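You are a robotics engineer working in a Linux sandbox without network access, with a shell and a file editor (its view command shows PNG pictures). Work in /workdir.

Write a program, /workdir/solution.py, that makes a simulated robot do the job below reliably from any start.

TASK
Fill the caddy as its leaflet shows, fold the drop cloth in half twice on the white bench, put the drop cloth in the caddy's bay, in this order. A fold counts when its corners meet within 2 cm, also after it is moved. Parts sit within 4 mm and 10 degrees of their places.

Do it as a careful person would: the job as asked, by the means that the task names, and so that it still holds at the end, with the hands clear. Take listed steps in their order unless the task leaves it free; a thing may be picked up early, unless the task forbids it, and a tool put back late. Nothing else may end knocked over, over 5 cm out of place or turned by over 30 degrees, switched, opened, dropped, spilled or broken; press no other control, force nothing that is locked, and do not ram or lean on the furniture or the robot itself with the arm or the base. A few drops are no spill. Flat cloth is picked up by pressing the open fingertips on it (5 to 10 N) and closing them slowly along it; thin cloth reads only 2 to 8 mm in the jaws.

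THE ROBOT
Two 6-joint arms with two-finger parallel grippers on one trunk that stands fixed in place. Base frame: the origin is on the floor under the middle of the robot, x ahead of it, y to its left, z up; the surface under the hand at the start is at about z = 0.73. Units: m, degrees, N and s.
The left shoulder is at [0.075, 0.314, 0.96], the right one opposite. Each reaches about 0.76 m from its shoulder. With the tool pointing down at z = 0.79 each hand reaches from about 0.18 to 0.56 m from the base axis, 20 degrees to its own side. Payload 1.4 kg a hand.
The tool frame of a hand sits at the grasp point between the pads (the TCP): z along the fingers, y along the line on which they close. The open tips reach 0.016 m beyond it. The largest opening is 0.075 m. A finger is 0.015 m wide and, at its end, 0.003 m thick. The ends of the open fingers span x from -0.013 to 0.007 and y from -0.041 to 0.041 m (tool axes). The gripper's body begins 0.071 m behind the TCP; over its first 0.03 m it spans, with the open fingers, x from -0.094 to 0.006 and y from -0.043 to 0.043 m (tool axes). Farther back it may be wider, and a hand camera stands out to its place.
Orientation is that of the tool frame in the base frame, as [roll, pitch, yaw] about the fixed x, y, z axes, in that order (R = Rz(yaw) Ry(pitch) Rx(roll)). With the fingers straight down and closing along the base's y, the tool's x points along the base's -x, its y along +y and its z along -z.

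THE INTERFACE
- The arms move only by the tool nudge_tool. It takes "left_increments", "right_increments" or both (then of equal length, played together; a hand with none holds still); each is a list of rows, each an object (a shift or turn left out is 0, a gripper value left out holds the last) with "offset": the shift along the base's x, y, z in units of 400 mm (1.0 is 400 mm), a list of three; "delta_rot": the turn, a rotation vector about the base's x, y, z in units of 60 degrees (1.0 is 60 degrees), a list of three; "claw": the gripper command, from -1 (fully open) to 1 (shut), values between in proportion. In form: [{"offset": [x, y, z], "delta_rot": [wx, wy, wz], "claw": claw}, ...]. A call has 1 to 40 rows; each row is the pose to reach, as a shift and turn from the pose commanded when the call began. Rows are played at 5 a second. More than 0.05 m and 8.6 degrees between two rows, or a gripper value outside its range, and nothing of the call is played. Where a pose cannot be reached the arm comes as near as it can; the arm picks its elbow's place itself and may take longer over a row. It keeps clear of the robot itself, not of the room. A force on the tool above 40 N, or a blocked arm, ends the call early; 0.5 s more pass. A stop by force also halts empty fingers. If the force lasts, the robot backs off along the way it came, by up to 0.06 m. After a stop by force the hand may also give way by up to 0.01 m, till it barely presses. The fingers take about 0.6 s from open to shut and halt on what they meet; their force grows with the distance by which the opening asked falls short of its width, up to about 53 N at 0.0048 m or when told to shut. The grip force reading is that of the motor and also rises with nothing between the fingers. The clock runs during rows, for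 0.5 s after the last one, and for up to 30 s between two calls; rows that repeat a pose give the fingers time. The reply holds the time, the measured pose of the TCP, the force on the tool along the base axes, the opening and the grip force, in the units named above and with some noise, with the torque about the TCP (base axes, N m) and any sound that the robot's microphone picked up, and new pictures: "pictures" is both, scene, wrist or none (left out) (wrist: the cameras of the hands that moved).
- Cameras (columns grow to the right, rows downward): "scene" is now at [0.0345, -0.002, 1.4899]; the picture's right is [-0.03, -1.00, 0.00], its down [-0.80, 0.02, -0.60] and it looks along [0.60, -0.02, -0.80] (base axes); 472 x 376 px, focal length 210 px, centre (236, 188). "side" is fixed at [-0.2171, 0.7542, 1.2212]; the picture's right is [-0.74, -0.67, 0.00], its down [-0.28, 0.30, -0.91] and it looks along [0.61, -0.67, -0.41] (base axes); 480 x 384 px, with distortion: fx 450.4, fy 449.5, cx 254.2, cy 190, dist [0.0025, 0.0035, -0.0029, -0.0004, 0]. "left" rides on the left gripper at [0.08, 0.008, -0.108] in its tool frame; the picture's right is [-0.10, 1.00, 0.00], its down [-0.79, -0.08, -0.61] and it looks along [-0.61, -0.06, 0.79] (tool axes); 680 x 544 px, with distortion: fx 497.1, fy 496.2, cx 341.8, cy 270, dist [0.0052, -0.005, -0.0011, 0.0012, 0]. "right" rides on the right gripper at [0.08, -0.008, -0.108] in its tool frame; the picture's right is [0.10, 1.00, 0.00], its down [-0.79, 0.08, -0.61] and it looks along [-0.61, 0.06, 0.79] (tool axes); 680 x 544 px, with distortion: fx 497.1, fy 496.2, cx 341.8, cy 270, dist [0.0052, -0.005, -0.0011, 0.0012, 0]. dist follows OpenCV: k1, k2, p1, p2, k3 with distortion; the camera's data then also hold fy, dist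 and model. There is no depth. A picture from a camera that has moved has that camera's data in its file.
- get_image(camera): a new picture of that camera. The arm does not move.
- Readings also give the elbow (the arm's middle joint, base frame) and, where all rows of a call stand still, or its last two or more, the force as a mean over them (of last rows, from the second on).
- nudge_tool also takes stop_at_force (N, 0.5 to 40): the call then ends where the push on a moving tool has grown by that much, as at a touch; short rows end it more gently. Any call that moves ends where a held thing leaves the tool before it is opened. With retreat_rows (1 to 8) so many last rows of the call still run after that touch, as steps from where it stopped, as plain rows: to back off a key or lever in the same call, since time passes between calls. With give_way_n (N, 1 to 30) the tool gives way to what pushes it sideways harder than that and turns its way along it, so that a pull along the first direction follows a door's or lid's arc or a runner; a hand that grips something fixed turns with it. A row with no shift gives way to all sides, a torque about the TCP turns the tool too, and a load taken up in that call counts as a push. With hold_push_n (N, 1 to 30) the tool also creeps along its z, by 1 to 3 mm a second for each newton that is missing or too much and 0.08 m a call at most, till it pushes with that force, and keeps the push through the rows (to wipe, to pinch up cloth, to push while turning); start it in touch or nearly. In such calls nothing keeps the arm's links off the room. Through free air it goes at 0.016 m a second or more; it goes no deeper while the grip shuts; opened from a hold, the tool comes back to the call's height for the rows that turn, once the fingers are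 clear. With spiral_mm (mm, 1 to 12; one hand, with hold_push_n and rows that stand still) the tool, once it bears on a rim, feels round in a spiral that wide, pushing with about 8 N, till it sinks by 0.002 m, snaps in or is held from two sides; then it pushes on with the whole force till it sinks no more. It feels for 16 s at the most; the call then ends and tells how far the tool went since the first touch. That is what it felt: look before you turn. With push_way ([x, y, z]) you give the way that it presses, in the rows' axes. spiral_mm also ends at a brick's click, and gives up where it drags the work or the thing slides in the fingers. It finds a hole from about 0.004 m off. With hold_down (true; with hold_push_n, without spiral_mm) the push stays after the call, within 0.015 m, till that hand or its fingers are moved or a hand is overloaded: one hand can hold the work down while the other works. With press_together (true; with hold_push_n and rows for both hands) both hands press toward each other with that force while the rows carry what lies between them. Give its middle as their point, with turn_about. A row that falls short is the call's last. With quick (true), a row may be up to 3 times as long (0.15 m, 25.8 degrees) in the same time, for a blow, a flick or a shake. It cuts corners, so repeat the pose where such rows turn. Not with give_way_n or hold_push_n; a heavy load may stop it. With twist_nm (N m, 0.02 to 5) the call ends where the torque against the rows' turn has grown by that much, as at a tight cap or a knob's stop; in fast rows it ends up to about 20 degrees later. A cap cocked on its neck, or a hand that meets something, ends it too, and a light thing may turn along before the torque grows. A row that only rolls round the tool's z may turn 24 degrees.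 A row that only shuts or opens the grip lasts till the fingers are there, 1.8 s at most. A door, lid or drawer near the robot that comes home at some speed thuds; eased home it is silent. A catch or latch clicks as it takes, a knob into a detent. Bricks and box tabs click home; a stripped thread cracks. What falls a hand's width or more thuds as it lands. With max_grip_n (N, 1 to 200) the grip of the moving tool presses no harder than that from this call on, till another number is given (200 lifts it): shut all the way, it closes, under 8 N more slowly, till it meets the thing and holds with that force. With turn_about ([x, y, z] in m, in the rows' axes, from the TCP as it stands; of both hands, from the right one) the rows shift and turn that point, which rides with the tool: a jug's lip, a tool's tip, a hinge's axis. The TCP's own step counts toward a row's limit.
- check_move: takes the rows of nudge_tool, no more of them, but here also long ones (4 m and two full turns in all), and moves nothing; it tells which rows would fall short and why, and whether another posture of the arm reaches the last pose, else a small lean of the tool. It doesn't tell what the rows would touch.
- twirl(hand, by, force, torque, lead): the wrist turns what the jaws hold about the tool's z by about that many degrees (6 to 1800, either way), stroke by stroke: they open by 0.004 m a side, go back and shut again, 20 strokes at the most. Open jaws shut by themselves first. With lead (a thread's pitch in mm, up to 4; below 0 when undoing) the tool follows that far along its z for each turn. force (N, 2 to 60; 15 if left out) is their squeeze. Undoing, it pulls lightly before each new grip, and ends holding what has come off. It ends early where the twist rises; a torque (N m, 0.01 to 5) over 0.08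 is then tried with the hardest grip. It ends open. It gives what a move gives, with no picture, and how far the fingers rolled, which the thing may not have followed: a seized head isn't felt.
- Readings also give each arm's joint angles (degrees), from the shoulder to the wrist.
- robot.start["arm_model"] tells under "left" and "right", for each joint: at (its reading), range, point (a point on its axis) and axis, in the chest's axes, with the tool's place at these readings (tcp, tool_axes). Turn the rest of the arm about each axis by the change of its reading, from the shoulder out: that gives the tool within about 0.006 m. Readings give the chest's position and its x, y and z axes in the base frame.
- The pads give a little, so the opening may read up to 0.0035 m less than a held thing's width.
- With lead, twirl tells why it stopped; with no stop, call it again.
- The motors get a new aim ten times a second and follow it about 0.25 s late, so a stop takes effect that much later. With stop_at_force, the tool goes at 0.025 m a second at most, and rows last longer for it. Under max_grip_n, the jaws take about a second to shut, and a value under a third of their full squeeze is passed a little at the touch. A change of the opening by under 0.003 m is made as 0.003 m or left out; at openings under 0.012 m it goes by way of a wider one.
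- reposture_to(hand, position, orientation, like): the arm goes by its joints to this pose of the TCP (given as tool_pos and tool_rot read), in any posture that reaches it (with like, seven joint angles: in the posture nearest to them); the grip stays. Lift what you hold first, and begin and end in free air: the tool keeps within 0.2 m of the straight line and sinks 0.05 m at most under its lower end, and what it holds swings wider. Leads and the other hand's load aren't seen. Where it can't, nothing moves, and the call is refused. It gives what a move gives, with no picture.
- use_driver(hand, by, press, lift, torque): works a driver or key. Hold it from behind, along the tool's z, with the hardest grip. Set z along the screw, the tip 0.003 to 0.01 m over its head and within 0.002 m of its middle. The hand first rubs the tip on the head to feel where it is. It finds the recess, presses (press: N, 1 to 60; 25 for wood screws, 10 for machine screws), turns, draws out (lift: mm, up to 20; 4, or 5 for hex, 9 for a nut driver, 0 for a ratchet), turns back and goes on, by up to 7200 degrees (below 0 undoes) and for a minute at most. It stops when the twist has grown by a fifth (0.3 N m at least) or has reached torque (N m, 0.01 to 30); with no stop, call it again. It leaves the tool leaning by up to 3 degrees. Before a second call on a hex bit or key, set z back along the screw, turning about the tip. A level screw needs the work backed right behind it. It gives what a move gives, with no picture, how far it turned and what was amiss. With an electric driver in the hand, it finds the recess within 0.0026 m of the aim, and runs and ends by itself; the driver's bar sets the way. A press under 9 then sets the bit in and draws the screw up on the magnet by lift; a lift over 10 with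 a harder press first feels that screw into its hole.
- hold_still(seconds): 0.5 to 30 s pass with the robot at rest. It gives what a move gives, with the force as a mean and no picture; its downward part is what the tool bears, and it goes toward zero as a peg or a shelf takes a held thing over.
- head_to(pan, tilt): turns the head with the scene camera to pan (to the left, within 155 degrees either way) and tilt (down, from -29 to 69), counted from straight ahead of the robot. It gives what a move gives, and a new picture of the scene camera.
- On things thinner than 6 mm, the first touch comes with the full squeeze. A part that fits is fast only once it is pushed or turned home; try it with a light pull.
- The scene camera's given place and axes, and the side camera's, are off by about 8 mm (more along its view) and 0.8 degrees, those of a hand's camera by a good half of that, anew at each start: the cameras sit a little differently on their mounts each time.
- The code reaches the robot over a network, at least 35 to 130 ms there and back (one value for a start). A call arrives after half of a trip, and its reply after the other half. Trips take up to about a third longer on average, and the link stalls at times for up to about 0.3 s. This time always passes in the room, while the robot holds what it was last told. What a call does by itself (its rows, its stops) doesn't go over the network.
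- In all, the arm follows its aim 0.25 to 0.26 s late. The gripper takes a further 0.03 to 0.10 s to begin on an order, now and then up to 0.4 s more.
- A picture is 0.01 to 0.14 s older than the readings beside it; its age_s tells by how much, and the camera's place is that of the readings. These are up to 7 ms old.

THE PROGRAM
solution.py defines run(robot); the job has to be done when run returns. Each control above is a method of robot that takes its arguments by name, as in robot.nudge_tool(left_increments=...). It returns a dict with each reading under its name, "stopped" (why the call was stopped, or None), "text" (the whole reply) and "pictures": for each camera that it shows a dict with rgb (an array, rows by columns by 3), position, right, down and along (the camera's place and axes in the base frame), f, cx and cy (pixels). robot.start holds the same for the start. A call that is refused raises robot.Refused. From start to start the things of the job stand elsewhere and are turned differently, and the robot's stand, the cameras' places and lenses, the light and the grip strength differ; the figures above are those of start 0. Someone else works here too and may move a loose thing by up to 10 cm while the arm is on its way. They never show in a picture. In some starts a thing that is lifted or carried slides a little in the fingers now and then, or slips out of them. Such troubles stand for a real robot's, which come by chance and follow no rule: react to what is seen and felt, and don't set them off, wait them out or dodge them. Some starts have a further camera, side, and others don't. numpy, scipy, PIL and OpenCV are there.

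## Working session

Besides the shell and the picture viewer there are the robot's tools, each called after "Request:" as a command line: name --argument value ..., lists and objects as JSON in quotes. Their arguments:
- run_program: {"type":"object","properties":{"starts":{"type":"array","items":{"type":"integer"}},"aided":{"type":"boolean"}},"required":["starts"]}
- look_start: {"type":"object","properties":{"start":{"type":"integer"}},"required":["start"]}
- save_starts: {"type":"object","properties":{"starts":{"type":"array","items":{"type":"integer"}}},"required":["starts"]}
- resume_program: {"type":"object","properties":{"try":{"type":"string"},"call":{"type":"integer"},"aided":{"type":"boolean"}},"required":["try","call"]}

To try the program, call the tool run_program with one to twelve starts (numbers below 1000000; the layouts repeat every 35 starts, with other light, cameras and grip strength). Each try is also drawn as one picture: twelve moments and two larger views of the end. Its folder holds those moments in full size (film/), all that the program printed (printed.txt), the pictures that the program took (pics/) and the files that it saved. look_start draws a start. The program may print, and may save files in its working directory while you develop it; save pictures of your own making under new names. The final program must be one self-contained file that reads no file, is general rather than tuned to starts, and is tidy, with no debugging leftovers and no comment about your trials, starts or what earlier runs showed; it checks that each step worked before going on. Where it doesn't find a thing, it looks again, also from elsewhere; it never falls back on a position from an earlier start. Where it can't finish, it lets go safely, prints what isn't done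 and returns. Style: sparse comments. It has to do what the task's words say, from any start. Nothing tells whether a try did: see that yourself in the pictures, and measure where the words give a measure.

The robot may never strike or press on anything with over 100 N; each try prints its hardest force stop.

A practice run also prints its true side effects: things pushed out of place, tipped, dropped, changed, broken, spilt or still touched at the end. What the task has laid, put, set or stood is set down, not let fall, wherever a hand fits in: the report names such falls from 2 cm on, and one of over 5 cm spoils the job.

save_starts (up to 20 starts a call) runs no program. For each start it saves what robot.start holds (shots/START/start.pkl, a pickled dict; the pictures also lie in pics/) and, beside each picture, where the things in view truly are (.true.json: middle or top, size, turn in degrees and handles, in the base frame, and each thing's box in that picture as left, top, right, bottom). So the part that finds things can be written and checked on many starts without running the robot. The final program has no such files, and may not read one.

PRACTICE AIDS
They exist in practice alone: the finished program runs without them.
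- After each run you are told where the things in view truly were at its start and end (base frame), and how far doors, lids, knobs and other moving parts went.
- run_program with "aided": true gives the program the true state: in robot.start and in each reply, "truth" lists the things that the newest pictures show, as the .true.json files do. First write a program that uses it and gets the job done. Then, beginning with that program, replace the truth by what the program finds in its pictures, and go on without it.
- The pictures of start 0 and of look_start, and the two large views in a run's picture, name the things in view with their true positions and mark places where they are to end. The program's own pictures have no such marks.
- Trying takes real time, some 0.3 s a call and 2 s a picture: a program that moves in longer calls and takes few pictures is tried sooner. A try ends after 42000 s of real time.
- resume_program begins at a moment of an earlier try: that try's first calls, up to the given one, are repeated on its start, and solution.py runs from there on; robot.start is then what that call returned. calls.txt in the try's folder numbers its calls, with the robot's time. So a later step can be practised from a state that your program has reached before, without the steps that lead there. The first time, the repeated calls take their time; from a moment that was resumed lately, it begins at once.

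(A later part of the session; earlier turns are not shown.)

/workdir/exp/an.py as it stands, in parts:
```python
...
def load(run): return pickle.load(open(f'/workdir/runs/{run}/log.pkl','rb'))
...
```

```bash
cd /workdir; cat dev/x14.py; cat dev/xb.py
```

```text
exec(open('/workdir/dev/xb.py').read())
TH1, TH2 = (radians(float(os.environ.get(k, v))) for k, v in (('TH1', 30), ('TH2', 92))); CX = float(os.environ.get('CX', .43)); KX = float(os.environ.get('KX', .305)); W = .294
ints = lambda a: str((1000 * np.asarray(a)).round().astype(int).tolist()).replace(' ', '')
fake = lambda w: isinstance(w.robot, Fake)
def near(a, point, heading): radial = bearing(point - a.base); return radial + wrap(heading - radial)
def sidle(w, a, pose, **k):
    other, = set(w.arms) - {a}; best = -1, None
    for back in (0, .09, .18, .24):
        try:
            via = pose[0] - back * level(bearing(pose[0] - a.base)) + .3 * back * UP, pose[1]
            if trunk_clearance(a, hand_spheres(OPEN), *via) < .012: via = pose[0] + back * (a.side * NORTH + .3 * UP), pose[1]
            path = w.route(a, via); path = np.vstack([path, a.line([pose], path[-1])])
        except Trouble: continue
        best = max(best, (arms_gap({a: path, other: other.q}, .05).min(), path), key=lambda o: o[0])
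        if best[0] > .018: break
    log('   GAPS sidle %.3f back %.2f' % (best[0], back))
    if best[0] < .005: raise Trouble('no way')
    w.move({a: best[1]}, **k)
def first(w):
    sh = w.world.sheet; hx, hy = Sheet.HALF; ex, ey = sh.frame[1].T[:2]; w.park(*w.arms); low, high = room(w)
    C = np.array([max(CX, sh.place[0] - .06), np.clip(-.02, low + .17, high - .17), BENCH]); n = level(TH1); e = np.cross(n, UP)
    pinch(w, [Nip(a, sh.world([0, a.side * (hy - .016), .001]), bearing(-a.side * ey), .042, 15) for a in w.arms])
    drape(w, w.arms, hx - .014, C + n * .085, n, TH1 - sh.place[2], 30, lead=.04, drag=.03, keep=(w.left,))
    c = show(w, 'FOLD1', ('side',)); log('   >> FOLD1', ints([(c[0] - c[3]) @ np.c_[e, n], (c[1] - c[2]) @ np.c_[e, n]]), 'K1 from left tip', ints((c[[0, 3]] - tip_now(w.left)) @ np.c_[e, n]))
    if fake(w): c = np.array([C - .095 * n + s * hy * e for s in (-1, 1, 1, -1)])
    return c, e, n
def hem(w, a, edge, inward, heading, bite, h, force, holder=None):
    opening = bite + .008; mid = at_height(edge + (opening / 2 - .008) * inward, BENCH)
    tips = {a: np.array([mid + .04 * UP, mid])}; wishes = {a: [attitude(near(a, mid, heading), radians(8))] * 2}
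    if holder: tips[holder] = np.array([tip_now(holder) + .006 * UP] * 2); wishes[holder] = [heading_now(holder) - np.r_[0, .25 * level(heading)[:2]]] * 2
    poses = plan(w, tips, wishes, [1.5, .5, .5], opening, {a: 0}, most=.025); base = attitude_of(poses[a][1][1]); y = poses[a][1][1][:, 1]; d = unit(y * [1, 1, 0] * np.sign(y @ inward)); inner = mid + opening / 2 * d
    def at(width, dz=0):
        t = np.arcsin(h / max(width, .025))
        return tip_pose(inner + width / 2 * (-d * cos(t) + UP * sin(t)) + (dz + .0027 * sin(t)) * UP, base + np.r_[0, t * d[:2]])
    if holder: w.move({holder: holder.line([(poses[holder][0][0], poses[holder][1][0])])}, .5)
    if norm(a.pose()[0] - at(opening, .03)[0]) > .08: sidle(w, a, at(opening, .04), openings={a: opening})
    w.reach({a: at(opening, .018)}, tries=1, openings={a: opening}); w.reach({a: at(opening, .01)}, .0012, speed=.25, tries=2, pictures='wrist'); note(w, 'over', a)
    w.move({a: a.line([at(opening, -.004)])}, .15, free=False); goal = push_aim(a, -force * UP); w.send({a: list(np.linspace(a.aim, goal, 3)[1:])}, max_grip_n=200); note(w, 'pressed', a); before = tip_now(a) + a.width / 2 * d; slope = a.pose()[1][2, 1] * np.sign(y @ inward) * opening
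    goal = push_aim(a, -force * UP + .6 * force * d); widths = np.linspace(opening, 0, 9)[1:]; dq = np.array([a.joints(*at(x)) for x in widths]) - a.joints(*at(opening))
    turning = (np.arange(6) > 2) & (np.abs(dq[-1]) > .03); goal = np.where(turning, a.q + a.lag[:, 0] + a.lag[:, 1] * np.sign(dq[-1]) + (goal - a.q - a.lag[:, 0]) / 2, goal)
    w.send({a: list(goal + dq)}, {a: widths}, pictures='wrist'); note(w, 'closing', a)
    w.send({a: list(np.linspace(a.aim, a.q + a.lag[:, 0], 3))}, {a: 0}); note(w, 'eased', a)
    c = show(w, 'hem', ('side',)); log('   >> hem', a.name, (bite, h, force), 'w', a.width, 'slope', ints(slope), 'slid', ints((tip_now(a) + a.width / 2 * d - before) @ d), ints((c - tip_now(a)) @ np.c_[d, np.cross(UP, d), UP]))
    return c
def let_go(w, a, e, wide=.045):
    p, R = a.pose(); out = R[:, 1] * np.sign(-R[:, 1] @ e); p = p + out * (wide - a.width) / 2
    w.send({a: a.lead(np.linspace(a.q, a.joints(p, R), 4)[1:])}, {a: np.linspace(a.width, wide, 4)[1:]}, pictures='wrist')
    w.move({a: a.line([(p - .045 * R[:, 2], R)])}, .3, pictures='wrist')
def second(w, c, e, n, bite, h, force, lean, height):
    a, b = w.right, w.left; inset = .015; over = .012; K = c[[0, 3]].mean(0); hem(w, a, K + inset * n, e, bearing(n), bite, h, force, holder=b)
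    low, high = room(w); n2 = level(TH2); e2 = np.cross(n2, UP); spin = TH2 - TH1
    K = np.array([KX, np.clip(.02, low + .12, high - .215), BENCH])
    tips = {h: tip_now(h) for h in (a, b)}; span = (tips[b] - tips[a]) @ n; hang = {a: W - bite + .004, b: W - .044}; ways, wishes = {}, {}
    for h, s in ((a, 0), (b, 1)):
        L = hang[h]; at = lambda x, z: K + x * e2 + (inset + s * span) * n2 + z * UP; rest = L - W / 2 - over; end = bite if h is a else .028
        top = at(-.015, L + .03); mid = (tips[a] + tips[b]) / 2; off = (tips[h] - mid) @ n * n; goal = K - .015 * e2 + (inset + span / 2) * n2
        keys = [tips[h]] + [at_height(mid + t * (goal - mid) + about(UP, spin * t) @ (off + (1 - t) * (tips[h] - mid) @ e * e), BENCH + f * (L + .03)) + k * e for t, f, k in ((.1, .2, .02), (.35, .55, .04), (.7, .85, .02))] + [top, at(-.015, L + .01)]
        keys += [at(.065, L - .03), at(.11, L - .09), at(W / 2 + over + .015, rest + .006)]
        z = height if h is a else .012; R = W / 2 + over + .015 - end
        keys += [at(end + R * (1 - t), z + (rest + .006 - z) * (1 - t ** 1.5)) for t in (.25, .5, .75, 1)]
        now = heading_now(h); ways[h] = np.array(keys); base = np.r_[(about(UP, spin) @ (.25 * n * (1 if h is a else -1)))[:2]]
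        wishes[h] = np.array([np.r_[now[0] + spin * t, (1 - t) * now[1:] + t * base - u * radians(lean if h is a else 15) * e2[:2]] for t, u in zip((0, .1, .35, .7, 1, 1, 1, 1, 1, 1, 1, 1, 1), (0,) * 9 + (.2, .5, .8, 1))])
    weights = np.full((13, 3), .4); weights[:, 0] = .8; weights[0] = 10; weights[-1] = 2, 1, 1; poses = plan(w, ways, wishes, weights, 0., most=.025); start = 1; shift = 0
    for last, speed in ((5, .5), (9, .35), (11, .35), (13, .3)):
        w.move({h: h.line([(p[i] + shift * (1, .7)[i == 11], R[i]) for i in range(start, last)]) for h, (p, R) in poses.items()}, speed, rest=2 * (last == 5), pictures='both' if last == 11 else 'none'); note(w, 'S %d' % last); start = last
        if last != 9: c = show(w, 'S', ('side',)); log('   >> S', last, ints((c - K) @ np.c_[e2, n2, UP]), 'w', a.width, b.width)
        if last == 11 and not fake(w): shift = np.clip((c[1] + c[2]) / 2 - K, -.04, .04) * [1, 1, 0]
    w.grip({b: .024}, 2); p, R = b.pose(); w.move({b: b.line([(p - .02 * R[:, 2] + .01 * n2, R), b.raised(p + .02 * n2, R, p[2] + .07)])}, .4)
    let_go(w, a, e2); c = say(w, f'FOLD2 {(lean, height)}', e2)
    return (np.array([K] * 4) if fake(w) else c), e2, n2
def take(w, c, e, n, bite, height, pull, depth, opening, lean):
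    a, b = w.right, w.left; K = at_height(c.mean(0), BENCH); u = unit(cos(.5) * n + sin(.5) * e); B = K + .145 * e; w.park(a)
    inset = next((x for x in np.arange(.02, .065, .005) if norm((B + x * n - (bite / 2) * e - b.base)[:2]) < .478), .065)
    c1 = hem(w, b, B + inset * n, -e, bearing(-n), bite, .005, 6); P = tip_now(b); L = (P - K) @ e
    top = P + height * UP + .3 * height * n - pull * height * e; E = top - .9 * inset * n; sag = (1 - np.sqrt(max(0, 1 - ((height - .012) / L) ** 2))) * L
    K2 = K + max(0, sag - pull * height) * e; along = unit((E - K2) * [1, 1, 0]); across = np.cross(UP, along); lift = opening / 2 * (sin(radians(lean)) * UP + cos(radians(lean)) * n) + .006 * UP
    end = K2 + depth * (.95 * along + across) + lift; entry = K2 + ((E - K2) @ along - .012) * along + depth * across + lift
    tips = {a: np.array([entry - .075 * u + .03 * UP, entry - .05 * u + .004 * UP, entry, end]), b: np.array([P, top, top, top])}; now = heading_now(b)
    wishes = {a: [attitude(near(a, K, bearing(e) - .2), radians(lean), bearing(u))] * 4, b: [now] + [np.r_[now[0], -.6 * n[:2] - .3 * e[:2]]] * 3}
    weights = np.array([[[1, 1, 1], [1.5, 2, 2], [2, 3, 3], [2, 3, 3]], [[10] * 3] + [[1, .4, .4]] * 3]); poses = plan(w, tips, wishes, weights, opening); at = lambda h, i: (poses[h][0][i], poses[h][1][i])
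    w.move({b: b.line([at(b, 1)])}, .35); c2 = show(w, 'lifted', ('side',)); log('   >> lifted', (bite, height, pull), 'inset', ints(inset), 'w', b.width, ints((c2 - K2) @ np.c_[e, n, UP]))
    sidle(w, a, at(a, 0), openings={a: opening}); w.reach({a: at(a, 1)}, .003, tries=2, pictures='both')
    w.move({a: a.line([at(a, 2)])}, .3, pictures='wrist'); note(w, 'entered', a); w.move({a: a.line([at(a, 3)])}, .2, pictures='wrist'); note(w, 'traced', a)
    c2 = show(w, 'traced', ('side',)); R = a.pose()[1]; log('   >> traced', (depth, opening), 'lean %.0f' % np.degrees(np.arccos(-R[2, 2])), ints((c2 - tip_now(a)) @ R))
    w.grip({a: 0}, 4, pictures='wrist'); w.grip({b: .03}, 2); p, R = b.pose(); w.move({b: b.line([(p - .03 * R[:, 2] + .02 * UP + .02 * n, R)])}, .5); w.park(b)
    c2 = show(w, 'held', ('side',)); log('   >> HELD', spread(c2), 'w', a.width, ints((c2 - tip_now(a)) @ a.pose()[1]))
    if a.width < .0015: raise Trouble('empty')
def lay_plan(w, K, e, n, floor, lean, depth):
    a = w.right; u = unit(.199 * n + .147 * e); flip = np.cross(e, n)[2]; hang = .247 - 1.3 * depth; end = at_height(K + 1.3 * depth * u, floor + .011); begin = end + (hang - .03) * u
    h1 = near(a, end, bearing(u) - flip * pi / 2); here, now = tip_now(a), heading_now(a); top = BENCH + hang + (.03 if floor == BENCH else .09); over = here + .1 * unit(np.r_[now[1:], 0]); z0 = floor + hang
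    tips = [here] + [at_height(here + t * (over - here), here[2] + t * (top - here[2])) for t in (.33, .66, 1)] + [at_height(over + t * (begin - over), top) for t in (.33, .66, 1)] + [at_height(begin, z0 - .005)]
    tips += [at_height(begin + t * (end - begin), z0 - .005 + f * (end[2] - z0 + .005)) for t, f in ((.2, .15), (.5, .45), (.8, .78), (1, 1))] + [end - .02 * u + .035 * UP]
    wishes = [now] + [np.r_[now[0], t * now[1:]] for t in (.85, .7, .5)] + [np.r_[now[0] + t * (h1 - now[0]), .5 * (1 - t) * now[1:] + .4 * t * u[:2]] for t in (.33, .66, 1, 1)] + [np.r_[h1, (.4 + t * (radians(lean) - .4)) * u[:2]] for t in (0, .3, .7, 1, 1)]
    weights = np.full((13, 3), .4); weights[:, 0] = 1; weights[0] = 10; weights[11] = 1.5, 1, 1; t0 = time.time()
    poses, lack = fit_attitudes(w.world, {a: np.array(tips)}, {a: np.array(wishes)}, weights, .01); p, R = poses[a]; d = attitude_of(R[11]) - wishes[11]; d[0] = wrap(d[0])
    log('   GAPS lay %.3f flip %d dev' % (lack, round(flip)), np.degrees(d).round(), '%.1fs' % (time.time() - t0)); return 100 * lack + abs(d[0]) + norm(d[1:]), p, R, u, e
def lay(w, cost, p, R, u, e, tag):
    a = w.right; first = 1
    if cost > 3: raise Trouble('no lay')
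    for last, speed, step in ((3, .5, 'hang'), (7, .5, 'over'), (11, .35, 'laid')):
        w.move({a: a.line(list(zip(p[first:last + 1], R[first:last + 1])))}, speed, rest=2 * (step == 'hang'), pictures='both' if step != 'over' else 'none'); first = last + 1; note(w, step, a)
        if step != 'over': say(w, step, e)
    got = np.degrees(heading_now(a)[1:] @ u[:2]); w.grip({a: .016}, 2); q, S = a.pose(); w.move({a: a.line([(q - .02 * S[:, 2], S), (p[12], R[12])])}, .3, pictures='wrist')
    return say(w, f'{tag} got {got:.0f}', e)
def stow(w, lean, depth):
    a = w.right; cad = w.world.caddy; ex, ey = cad.frame[1].T[:2]; bay = cad.world([0, .055, 0])
    options = [lay_plan(w, bay - .062 * e - .088 * n, e, n, BENCH + Caddy.FLOOR, lean, depth) for e in (ex, -ex) for n in (ey, -ey)]
    best = min(options, key=lambda o: o[0]); log('   >> bay cost', [round(o[0], 2) for o in options])
    c = lay(w, *best, 'BAY'); log('   >> in bay', ints(cad.local(c) - [0, .055, 0]))
    w.travel({a: w.viewpoint(a, bay, .36, 0, 0, lowest=.88)}, pictures='wrist')
F = [(.042, .003, 5, 25, .022), (.052, .003, 5, 25, .022), (.042, .004, 4, 25, .016), (.052, .004, 4, 25, .03), (.034, .003, 5, 25, .018)]
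T = [(.035, .065, .3, .02, .028, 55), (.06, .05, .3, .02, .028, 55), (.035, .085, .45, .026, .034, 55), (.045, .05, .2, .026, .024, 58), (.06, .062, .5, .022, .036, 50)]
PLANS = {s: (k % 5, [((k + j * 2 + k // 5) % 5, (45, 25, 52, 10)[(k + j) % 4]) for j in range(3)]) for k, s in enumerate((1, 2, 3, 5, 7, 8, 12, 13, 15, 16))}
def run(robot):
    w = setup(robot); t0 = time.time(); w.robot.head_to(pan=0, tilt=60); f, tries = PLANS.get(START, PLANS[1])
    for name in Caddy.HOLES: w.world.parts['seat', name] = w.world.seat(name)
    try:
        c, e, n = second(w, *first(w), *F[f]); home = at_height(c.mean(0), BENCH)
        for j, (k, lean) in enumerate(tries):
            if spread(c) > 55: raise Trouble('too bad')
            if fake(w) and j == 1: continue
            take(w, c, e, n, *T[k])
            if j == 2: stow(w, 45, T[k][3]); break
            c2 = lay(w, *lay_plan(w, home, e, n, BENCH, lean, T[k][3]), f'REL lean {lean}'); d = c2 - c; log('   >> change', ints((d - d.mean(0)) @ np.c_[e, n]), 'mean', ints((c2.mean(0) - home) @ np.c_[e, n]))
            if not fake(w): c = c2
    except Exception: log(traceback.format_exc()); print('ERR')
    finally: log('real %.0f sim %.0f' % (time.time() - t0, w.reply['time']))
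if 'Fake' not in globals(): Fake = int
def setup(robot):
    w = fresh_state(Worker, Recorder(robot)); oc = np.array(w.robot.truth['drop cloth']['own_corners'])
    true = Sheet([*oc.mean(0)[:2], bearing(oc[3] + oc[2] - oc[0] - oc[1])]); sh = Sheet(w.world.sheet.place)
    w.mine = lambda p: sh.world(true.local(np.array(p)))
    for c in PAINTS:
        t = w.robot.truth.get(c + ' paint pot')
        if t and not isinstance(robot, Fake): w.world.parts[c] = Part(c, w.mine(t['centre']) - [0, 0, .022])
    return w
def show(w, tag, cams=('scene',)):
    c, top, op = corners_now(w, cams); log('   CLOTH', tag, w.robot.n, 't %.0f' % w.reply['time'], c.round(3).tolist(), top, op); return w.mine(c)
def plan(w, tips, wishes, *a, most=.014, **k):
    t = time.time(); poses, lack = fit_attitudes(w.world, tips, wishes, *a, **k)
    dev = lambda R, wish: (lambda d: '%d/%d' % (np.degrees(wrap(d[0])), np.degrees(norm(d[1:]))))(attitude_of(R) - wish)
    log('   GAPS %.3f' % lack, ' | '.join(' '.join(dev(R[i], wishes[arm][i]) for i in ((-1,) if len(R) < 10 else (3, 6, 9, -1))) for arm, (p, R) in poses.items()))
    if lack > most: raise Trouble('lack')
    return poses
class Nip:
    def __init__(s, a, point, heading, opening, lean, inward=None, tilt=0):
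        radial = bearing(point - a.base); s.a, s.point, s.opening, s.slide, s.roll = a, point, opening, np.zeros(3), 0
        s.heading = radial + wrap(heading - radial); s.wish = attitude(s.heading, radians(lean))
        if inward is not None:
            t = radians(tilt); s.slide = opening / 2 * (inward * (2 - cos(t)) - UP * sin(t)); s.roll = np.sign(inward @ level(heading + pi / 2)) * sin(t); s.wish[1:] += t * inward[:2]
def pinch(w, nips, force=6, rows=6, least=0):
    arms = [n.a for n in nips]
    poses = plan(w, {n.a: n.point - np.outer([1, 0], n.slide) for n in nips}, {n.a: [n.wish] * 2 for n in nips}, [3, .5, .5], .04, {n.a: n.roll for n in nips})
    for n in nips: n.pose = tip_pose(n.point - n.slide, attitude_of(poses[n.a][1][1]))
    at = lambda dz, out=0: {n.a: n.a.raised(n.pose[0] + out * n.a.side * NORTH, n.pose[1], n.pose[0][2] + dz) for n in nips}
    if max(norm(a.pose()[0] - p) for a, (p, R) in at(0).items()) > .07: w.travel(at(.05, .03 * (len(nips) - 1)), openings={n.a: n.opening for n in nips})
    w.reach(at(.015), tries=1, openings={n.a: n.opening for n in nips}); w.reach(at(.006), .0015, speed=.25, pictures='wrist'); note(w, 'over', *arms)
    log('   goal', [n.pose[0] for n in nips], [round(n.opening, 4) for n in nips])
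    q0 = {a: a.aim - a.q for a in arms}
    w.move({a: a.line([(p - .004 * UP, R)]) for a, (p, R) in at(0).items()}, .15, free=False); note(w, 'touched', *arms)
    for attempt in range(3):
        goal = {a: push_aim(a, -force * UP) for a in arms}; left = {n.a: min(1, n.a.width / n.opening) for n in nips}
        w.send({a: list(np.linspace(a.aim, goal[a], 4)[1:]) for a in arms}, {a: min(a.width, n.opening) for a, n in zip(arms, nips)}); note(w, 'pressed', *arms)
        dq = {n.a: n.a.joints(n.a.pose()[0] + n.slide * left[n.a], n.a.pose()[1]) - n.a.q for n in nips}; k = max(2, round(rows * max(left.values()))); t = np.arange(1, k + 1) / k
        ok = w.send({a: list(goal[a] + np.outer(t, dq[a])) for a in arms}, {n.a: n.opening * left[n.a] * (1 - t) for n in nips}); note(w, 'closed', *arms)
        if ok: break
    if arms[-1].width < least:
        show(w, 'thin', (arms[-1].name,)); w.send({a: [a.aim] * rows for a in arms}, {n.a: n.opening * np.arange(1, rows + 1) / rows for n in nips}); w.send({a: list(np.linspace(a.aim, a.q + a.lag[:, 0], 3)) for a in arms})
        w.move({a: a.line([at(.02)[a]]) for a in arms}, .4, pictures='wrist'); show(w, 'undone'); return False
    if ok: w.send({a: list(np.linspace(a.aim, a.q + a.lag[:, 0], 3)) for a in arms}, pictures='wrist')
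    note(w, 'eased', *arms); return True
def tip_now(a): p, R = a.pose(); return p + R @ [.001, 0, .0145]
def drape(w, arms, hang, goal, way, spin, back=20, stretch=0, floor=BENCH, high=0, lead=.05, drag=.015, vary=False, keep=()):
    tips = np.array([tip_now(a) for a in arms]); mid = tips.mean(0); offs = (tips - mid) * [1, 1, 0]; offs += unit(offs) * stretch / 2
    begin = goal - way * (hang + drag + .5 * lead); top = max(floor + hang + .024, high); bent = at_height(begin + way * lead, floor + hang - .018); end = at_height(goal, floor + .009)
    keys = [(at_height(mid, z), 0) for z in (mid[2], BENCH + .25 * hang, BENCH + .65 * hang, BENCH + hang + .024)]
    keys += [(at_height(mid + t * (begin - mid), top), t) for t in (.33, .66, 1)] + [(at_height(begin, floor + hang + .012), 1)]
    keys += [(bent + t * (end - bent), 1) for t in (0, .25, .5, .75, 1)]
    way_of = {a: np.array([c + about(UP, spin * t) @ off for c, t in keys]) for a, off in zip(arms, offs)}; wishes = {}
    for a in arms:
        now = attitude_of(a.pose()[1]); now[0] = bearing(tip_now(a) - a.base) + wrap(now[0] - bearing(tip_now(a) - a.base))
        wishes[a] = np.array([[now[0] + spin * t, *((about(UP, spin * t) @ [*now[1:], 0])[:2] - radians(back) * way[:2] * np.clip((k - 8) / 4, 0, 1))] for k, (c, t) in enumerate(keys)])
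    weights = np.full((len(keys), 3), .4); weights[:, 0] = .8; weights[0] = 10; weights[6:9] = 1.2, .8, .8
    poses = plan(w, way_of, wishes, weights, 0.); first = 1
    for last, speed in ((4, .5), (7, .5), (9, .25), (13, .4)):
        if last == 7 and vary:
            for more in (.008, -.008, 0):
                w.move({a: a.line([(p[3] + more / 2 * unit(off), R[3])]) for (a, (p, R)), off in zip(poses.items(), offs)}, .3); note(w, 'arc 5', *arms); show(w, 'arc', ('side',))
        w.move({a: a.line(list(zip(p[first:last], R[first:last]))) for a, (p, R) in poses.items()}, speed, rest=2 * (last == 7), pictures='both' if last != 9 else 'scene'); note(w, 'arc %d' % last, *arms); first = last
        show(w, 'arc', ('side',) if last != 13 else ('scene',))
        if last == 4 and min(a.width for a in arms) < .0007: raise Trouble('lost')
    arms = [a for a in arms if a not in keep]; w.grip({a: .024 for a in arms}, 2)
    out = {a: (a.pose()[0] - .025 * a.pose()[1][:, 2] + .012 * way, a.pose()[1]) for a in arms}
    w.move({a: a.line([a.raised(*pose, pose[0][2] + dz) for dz in (.001, .05)]) for a, pose in out.items()}, .4, pictures='wrist')
def room(w):
    b = w.world.board.world([[x, y, 0] for x in (-.075, .075) for y in (-.145, .145)]); c = w.world.caddy.world([[x, y, 0] for x in (-.105, .105) for y in (-.188, .188)])
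    return c[:, 1].max(), b[:, 1].min()
THETA = float(os.environ.get('THETA', 52)); CX = float(os.environ.get('CX', .405))
def fold1(w, size, drag):
    sh = w.world.sheet; hx, hy = Sheet.HALF; ex, ey = sh.frame[1].T[:2]; w.park(*w.arms); low, high = room(w)
    C = np.array([max(CX, sh.place[0] - .075), np.clip(0, low + .18, high - .18), BENCH]); m = w.mirror = -1 if C[1] > 0 else 1; way = level(m * radians(THETA)); spin = m * radians(THETA) - sh.place[2]
    pinch(w, [Nip(a, sh.world([0, a.side * (hy - .016), .001]), bearing(-a.side * ey), size, 15) for a in w.arms]); show(w, 'pinched')
    drape(w, w.arms, hx - .014, C + way * .085, way, spin, 35, lead=.04, drag=drag)
    c = show(w, 'FOLD1', ('side', 'scene')); log('   FOLD1 errors', size, [np.round([(p - q) @ way, (p - q) @ np.cross(UP, way), p[2] - q[2]], 3) for p, q in ((c[0], c[3]), (c[1], c[2]))], 'centre off', ((c.mean(0) + .1 * way - C) @ np.c_[way, np.cross(UP, way)]).round(3))
    if isinstance(w.robot, Fake): c = np.array([C - .1 * way + s * hy * np.cross(UP, way) for s in (1, -1, -1, 1)]) + .003 * UP
    if max(norm(c[0] - c[3]), norm(c[1] - c[2])) > .045: raise Trouble('fold 1 too bad')
    return c
def rel(c, way): return ((c - c.mean(0)) @ np.c_[way, np.cross(UP, way), UP] * 1000).round().astype(int).tolist()
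def spread(c): return round(1000 * max(norm(p - q) for p in c for q in c))
def say(w, tag, way, cams=('side',)):
    c = show(w, tag, cams if 'side' in w.robot.start['pictures'] else ('scene',)); log('   >>', tag, spread(c), str(rel(c, way)).replace(' ', ''), 'z %d' % (1000 * (c[:, 2].min() - BENCH))); return c
def heading_now(a): now = attitude_of(a.pose()[1]); radial = bearing(tip_now(a) - a.base); now[0] = radial + wrap(now[0] - radial); return now
def follow(w, a, tips, wishes, stages, firm=()):
    tips = np.array([tip_now(a)] + tips); wishes = np.array([heading_now(a)] + wishes); weights = np.full((len(tips), 3), .5); weights[:, 0] = 1; weights[0] = 10
    for k in firm: weights[k] = 2, 1, 1
    p, R = plan(w, {a: tips}, {a: wishes}, weights, 0.)[a]; first = 1
    for last, speed, tag in stages:
        w.move({a: a.line(list(zip(p[first:last + 1], R[first:last + 1])))}, speed, rest=3 * (tag == 'hang'), pictures='wrist' if tag in ('hang', 'laid') else 'none'); first = last + 1; note(w, tag, a); yield tag
```

```bash
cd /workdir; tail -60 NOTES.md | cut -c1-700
```

```text
(no output)
```

```bash
cd /workdir; cat dev/rec.py; ls runs; ls runs/022_start1; cat runs/022_start1/calls.txt | cut -c1-120 | sed -n 1,90p
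```

```text
# ---- development harness (not part of the final program)
import os, pickle, time, traceback
np.set_printoptions(precision=4, suppress=True, linewidth=170)
START = int(os.getcwd().split('start')[-1]) if 'start' in os.getcwd() else -1
_LOG = None; LIMIT = 1e9
def log(*a):
    global _LOG
    if _LOG is None: _LOG = open('log.txt', 'w') if START >= 0 else __import__('sys').stdout
    print(*a, file=_LOG, flush=True)
class Recorder:
    def __init__(s, robot):
        s._r = robot; s.start = robot.start; s.Refused = robot.Refused; s.n = 0
        s.f = open('calls.pkl', 'wb'); s._dump('start', {}, robot.start); s.truth = {}; s._truth(robot.start)
    def _truth(s, r):
        t = r.get('truth') or []
        if isinstance(t, dict): t = t.get('things', [])
        if t: s.fresh = t
        for x in t: s.truth[x['name']] = x
    def _dump(s, name, k, r):
        r = dict(r)
        if r.get('pictures'): r['pictures'] = {c: {**p, 'rgb': cv2.imencode('.png', np.asarray(p['rgb']), [cv2.IMWRITE_PNG_COMPRESSION, 1])[1]} for c, p in r['pictures'].items()}
        pickle.dump((name, k, r), s.f); s.f.flush()
    def __getattr__(s, name):
        def call(**k):
            r = getattr(s._r, name)(**k); s.n += 1; s._dump(name, k, r); s._truth(r)
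            if r.get('time', 0) > LIMIT: raise TimeoutError
            return r
        return call
def state_of(w):
    return dict(arms=[{k: v for k, v in a.__dict__.items()} for a in w.arms], marks=[m.place for m in (w.world.caddy, w.world.board, w.world.sheet)],
                parts={k: (p.foot, p.axis) for k, p in w.world.parts.items()}, done=w.world.done)
def dump_state(w, name='state'):
    pickle.dump(state_of(w), open(f'{name}.pkl', 'wb')); log('state', name, 'after call', w.robot.n)
def load_state(cls, robot, path):
    d = pickle.load(open(path, 'rb')); w = cls.__new__(cls); w.robot = robot; w.reply = robot.start; w.sightings = []
    w.left, w.right = w.arms = Arm.__new__(Arm), Arm.__new__(Arm)
    for a, s in zip(w.arms, d['arms']): a.__dict__.update({'tilt': np.array([-.002 * s['side'], .015, 0]), 'attempt': None, 'failures': [], 'shyness': 0, **s})
    w.world = World(*(k(p) for k, p in zip((Caddy, Board, Sheet), d['marks'])), w.arms)
    w.world.parts = {k: Part(k, *v) for k, v in d['parts'].items()}; w.world.done = d['done']
    return w
def corners_now(w, cams=('scene', 'side')):
    for c in cams:
        try: w.robot.get_image(camera=c)
        except Exception: pass
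    t = w.robot.truth.get('drop cloth', {}); return np.array(t.get('own_corners', np.zeros((4, 3)))), t.get('top_z'), t.get('lies_open')
def note(w, tag, *arms):
    for a in arms or w.arms:
        p, R = a.pose(); log(w.robot.n, tag, a.name, 'p', p, 'pitch %.1f' % np.degrees(np.arccos(-R[2, 2])), 'F', a.force, 'w %.4f g %.1f' % (a.width, w.reply[a.name + '_grip_force']), 'stop', w.reply['stopped'])
STIFF = np.array([80, 80, 80, 10, 10, 10.])
def push_aim(a, F):
    p, R, o, ax = forward(a.base, a.q + a.offsets); tau = np.cross(ax, p + R[:, 2] * .014 - o) @ F
    return a.q + a.lag[:, 0] + tau / STIFF + a.lag[:, 1] * np.clip(tau / STIFF / a.lag[:, 1], -1, 1)
def fresh_state(cls, robot):
    w = load_state(cls, robot, f'/workdir/states/s{START}.pkl')
    for a in w.arms:
        a.read(robot.start); a.forget_aim(); a.opening = OPEN; a.lag[:, 1] = radians([0.25, 1.1, 0.8, 0.6, 0.7, 0.7])
    if type(robot).__name__ == 'Fake': robot.arms = {a.name: a for a in w.arms}
    return w
002_start0
003_start0
003_start1
003_start7
004_start0
004_start1
005_start0
005_start1
005_start12
005_start13
005_start16
005_start2
005_start3
005_start4
005_start5
005_start6
005_start7
005_start9
006_start13
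007_start1
007_start12
007_start13
007_start2
007_start6
008_start1
008_start12
008_start13
008_start16
008_start2
008_start3
008_start6
008_start9
009_start1
010_start1
010_start12
010_start13
010_start16
010_start2
010_start3
010_start6
010_start9
011_start1
011_start13
011_start16
011_start2
011_start3
011_start5
011_start6
011_start9
012_start1
012_start12
012_start13
012_start16
012_start2
012_start3
012_start5
012_start6
012_start7
012_start9
013_start1
013_start12
013_start13
013_start16
013_start2
013_start3
013_start5
013_start6
013_start7
013_start9
014_start1
014_start13
014_start3
014_start5
015_start0
015_start1
015_start12
015_start13
015_start16
015_start2
015_start3
015_start4
015_start5
015_start6
015_start7
015_start9
016_start0
016_start1
016_start12
016_start13
016_start16
016_start2
016_start3
016_start4
016_start5
016_start6
016_start7
016_start9
017_start1
017_start10
017_start12
017_start13
017_start15
017_start16
017_start19
017_start2
017_start3
017_start5
017_start7
017_start8
018_start1
018_start12
018_start13
018_start15
018_start16
018_start2
018_start3
018_start5
018_start7
018_start8
019_start1
019_start12
019_start13
019_start15
019_start16
019_start2
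019_start3
019_start5
019_start7
019_start8
020_start1
020_start12
020_start13
020_start15
020_start16
020_start2
020_start3
020_start5
020_start7
020_start8
021_start1
021_start12
021_start13
021_start15
021_start16
021_start2
021_start3
021_start5
021_start7
021_start8
022_start1
022_start12
022_start13
022_start15
022_start16
022_start2
022_start3
022_start5
022_start7
022_start8
calls.pkl
calls.txt
film
film.png
log.txt
pics
printed.txt
solution.py
1 1.3 s head_to
2 5.2 s nudge_tool
3 11.4 s nudge_tool
4 13.0 s nudge_tool
5 14.3 s nudge_tool
6 15.8 s nudge_tool
7 17.0 s nudge_tool
8 20.4 s nudge_tool
9 21.7 s nudge_tool
10 28.1 s nudge_tool
11 28.4 s get_image
12 31.8 s nudge_tool
13 32.1 s get_image
14 34.6 s nudge_tool
15 34.7 s get_image
16 39.2 s nudge_tool
17 39.4 s get_image
18 41.1 s nudge_tool
19 43.1 s nudge_tool
20 43.3 s get_image
21 45.7 s nudge_tool
22 50.2 s nudge_tool
23 51.4 s nudge_tool
24 52.3 s nudge_tool
25 53.1 s nudge_tool
26 54.7 s nudge_tool
27 55.7 s nudge_tool
28 57.9 s nudge_tool
29 59.2 s nudge_tool
30 59.3 s get_image
31 65.6 s nudge_tool
32 65.7 s get_image
33 70.8 s nudge_tool
34 73.1 s nudge_tool
35 73.3 s get_image
36 76.0 s nudge_tool
37 76.2 s get_image
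38 77.2 s nudge_tool
39 79.2 s nudge_tool
40 80.5 s nudge_tool
41 82.4 s nudge_tool
42 82.5 s get_image
43 88.5 s nudge_tool
44 92.3 s nudge_tool
45 93.6 s nudge_tool
46 94.4 s nudge_tool
47 95.3 s nudge_tool
48 96.8 s nudge_tool
49 97.8 s nudge_tool
50 100.2 s nudge_tool
51 101.5 s nudge_tool
52 101.7 s get_image
53 106.0 s nudge_tool
54 106.1 s get_image
55 111.4 s nudge_tool
56 112.8 s nudge_tool
57 114.7 s nudge_tool
58 117.4 s nudge_tool
59 117.6 s get_image
60 119.9 s nudge_tool
61 121.2 s nudge_tool
62 122.8 s nudge_tool
63 128.5 s nudge_tool
64 128.6 s get_image
65 133.0 s nudge_tool
66 133.2 s get_image
67 136.0 s nudge_tool
68 141.3 s nudge_tool
69 141.5 s get_image
70 143.3 s nudge_tool
71 145.2 s nudge_tool
72 145.3 s get_image
```

```bash
cd /workdir; cat > /tmp/tr.py <<'E'
import pickle,sys
f=open(sys.argv[1],'rb'); n=0
want=[int(a) for a in sys.argv[2:]]
while True:
    try: name,k,r=pickle.load(f)
    except EOFError: break
    if n in want:
        t=r.get('truth') or []
        if isinstance(t,dict): t=t.get('things',[])
        for x in t:
            if 'cloth' in x['name'] or 'caddy'==x['name']: print(n,x)
    n+=1
E
python /tmp/tr.py runs/022_start15/calls.pkl 0 20 42 72; cat dev/sheet.py; cat runs/022_start15/printed.txt | tail -20
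```

```text
0 {'name': 'drop cloth', 'centre': [0.445, 0.03, 0.731], 'corners': [[0.643, 0.175, 0.731], [0.245, 0.177, 0.731], [0.247, -0.118, 0.731], [0.643, -0.116, 0.731]], 'top_z': 0.741, 'own_corners': [[0.245, 0.177, 0.731], [0.247, -0.118, 0.731], [0.643, -0.116, 0.731], [0.643, 0.175, 0.731]], 'lies_open': 0.99}
20 {'name': 'drop cloth', 'centre': [0.443, -0.028, 0.733], 'corners': [[0.435, 0.145, 0.756], [0.279, 0.038, 0.733], [0.447, -0.198, 0.731], [0.599, -0.091, 0.758]], 'top_z': 0.758, 'own_corners': [[0.279, 0.038, 0.733], [0.447, -0.198, 0.731], [0.459, -0.199, 0.732], [0.284, 0.041, 0.731]], 'lies_open': 0.5}
42 {'name': 'drop cloth', 'centre': [0.366, 0.097, 0.735], 'corners': [[0.44, 0.195, 0.732], [0.296, 0.195, 0.742], [0.275, 0.016, 0.731], [0.439, -0.003, 0.746]], 'top_z': 0.752, 'own_corners': [[0.302, 0.008, 0.736], [0.301, -0.004, 0.733], [0.275, 0.016, 0.731], [0.303, 0.012, 0.734]], 'lies_open': 0.28}
72 {'name': 'drop cloth', 'centre': [0.373, 0.072, 0.735], 'corners': [[0.336, 0.182, 0.753], [0.271, 0.007, 0.731], [0.429, -0.038, 0.738], [0.463, 0.157, 0.745]], 'top_z': 0.757, 'own_corners': [[0.297, -0.005, 0.75], [0.286, -0.012, 0.732], [0.271, 0.007, 0.731], [0.293, -0.004, 0.735]], 'lies_open': 0.28}
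# sheet.py run cam calls... -> /tmp/s.png ; cam may be a list like side,left ; crop via env CROP=x0,y0,x1,y1 (side/scene), K scale
exec(open('/workdir/dev/lib.py').read())
run,cams=sys.argv[1],sys.argv[2].split(',');C=calls(run);want=[int(x) for x in sys.argv[3:]]
crop=[int(x) for x in os.environ['CROP'].split(',')] if 'CROP' in os.environ else None
W=int(os.environ.get('W',400));ims=[]
for i in want:
    for j in range(i,len(C)):
        p=C[j][2].get('pictures') or {}
        hit=[c for c in cams if c in p]
        if hit:
            for c in hit:
                im=cv2.imdecode(p[c]['rgb'],1)[...,::-1]
                if crop: im=im[crop[1]:crop[3],crop[0]:crop[2]]
                im=cv2.resize(im,(W,int(W*im.shape[0]/im.shape[1])),interpolation=cv2.INTER_CUBIC if W>im.shape[1] else cv2.INTER_AREA).copy()
                cv2.putText(im,f'{j} {c}',(4,16),0,.5,(0,0,255),2);ims.append(im)
            break
n=int(os.environ.get('N',4));h=max(i.shape[0] for i in ims)
out=np.zeros((h*((len(ims)+n-1)//n),W*n,3),np.uint8)
for k,im in enumerate(ims): out[h*(k//n):h*(k//n)+im.shape[0],W*(k%n):W*(k%n+1)]=im
cv2.imwrite(os.environ.get('O','/tmp/s.png'),out)
ERR
```

```bash
cd /workdir; W=560 N=3 python dev/sheet.py 022_start15 right 56 57 58 60 64 68; echo done
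```

```text
done
```

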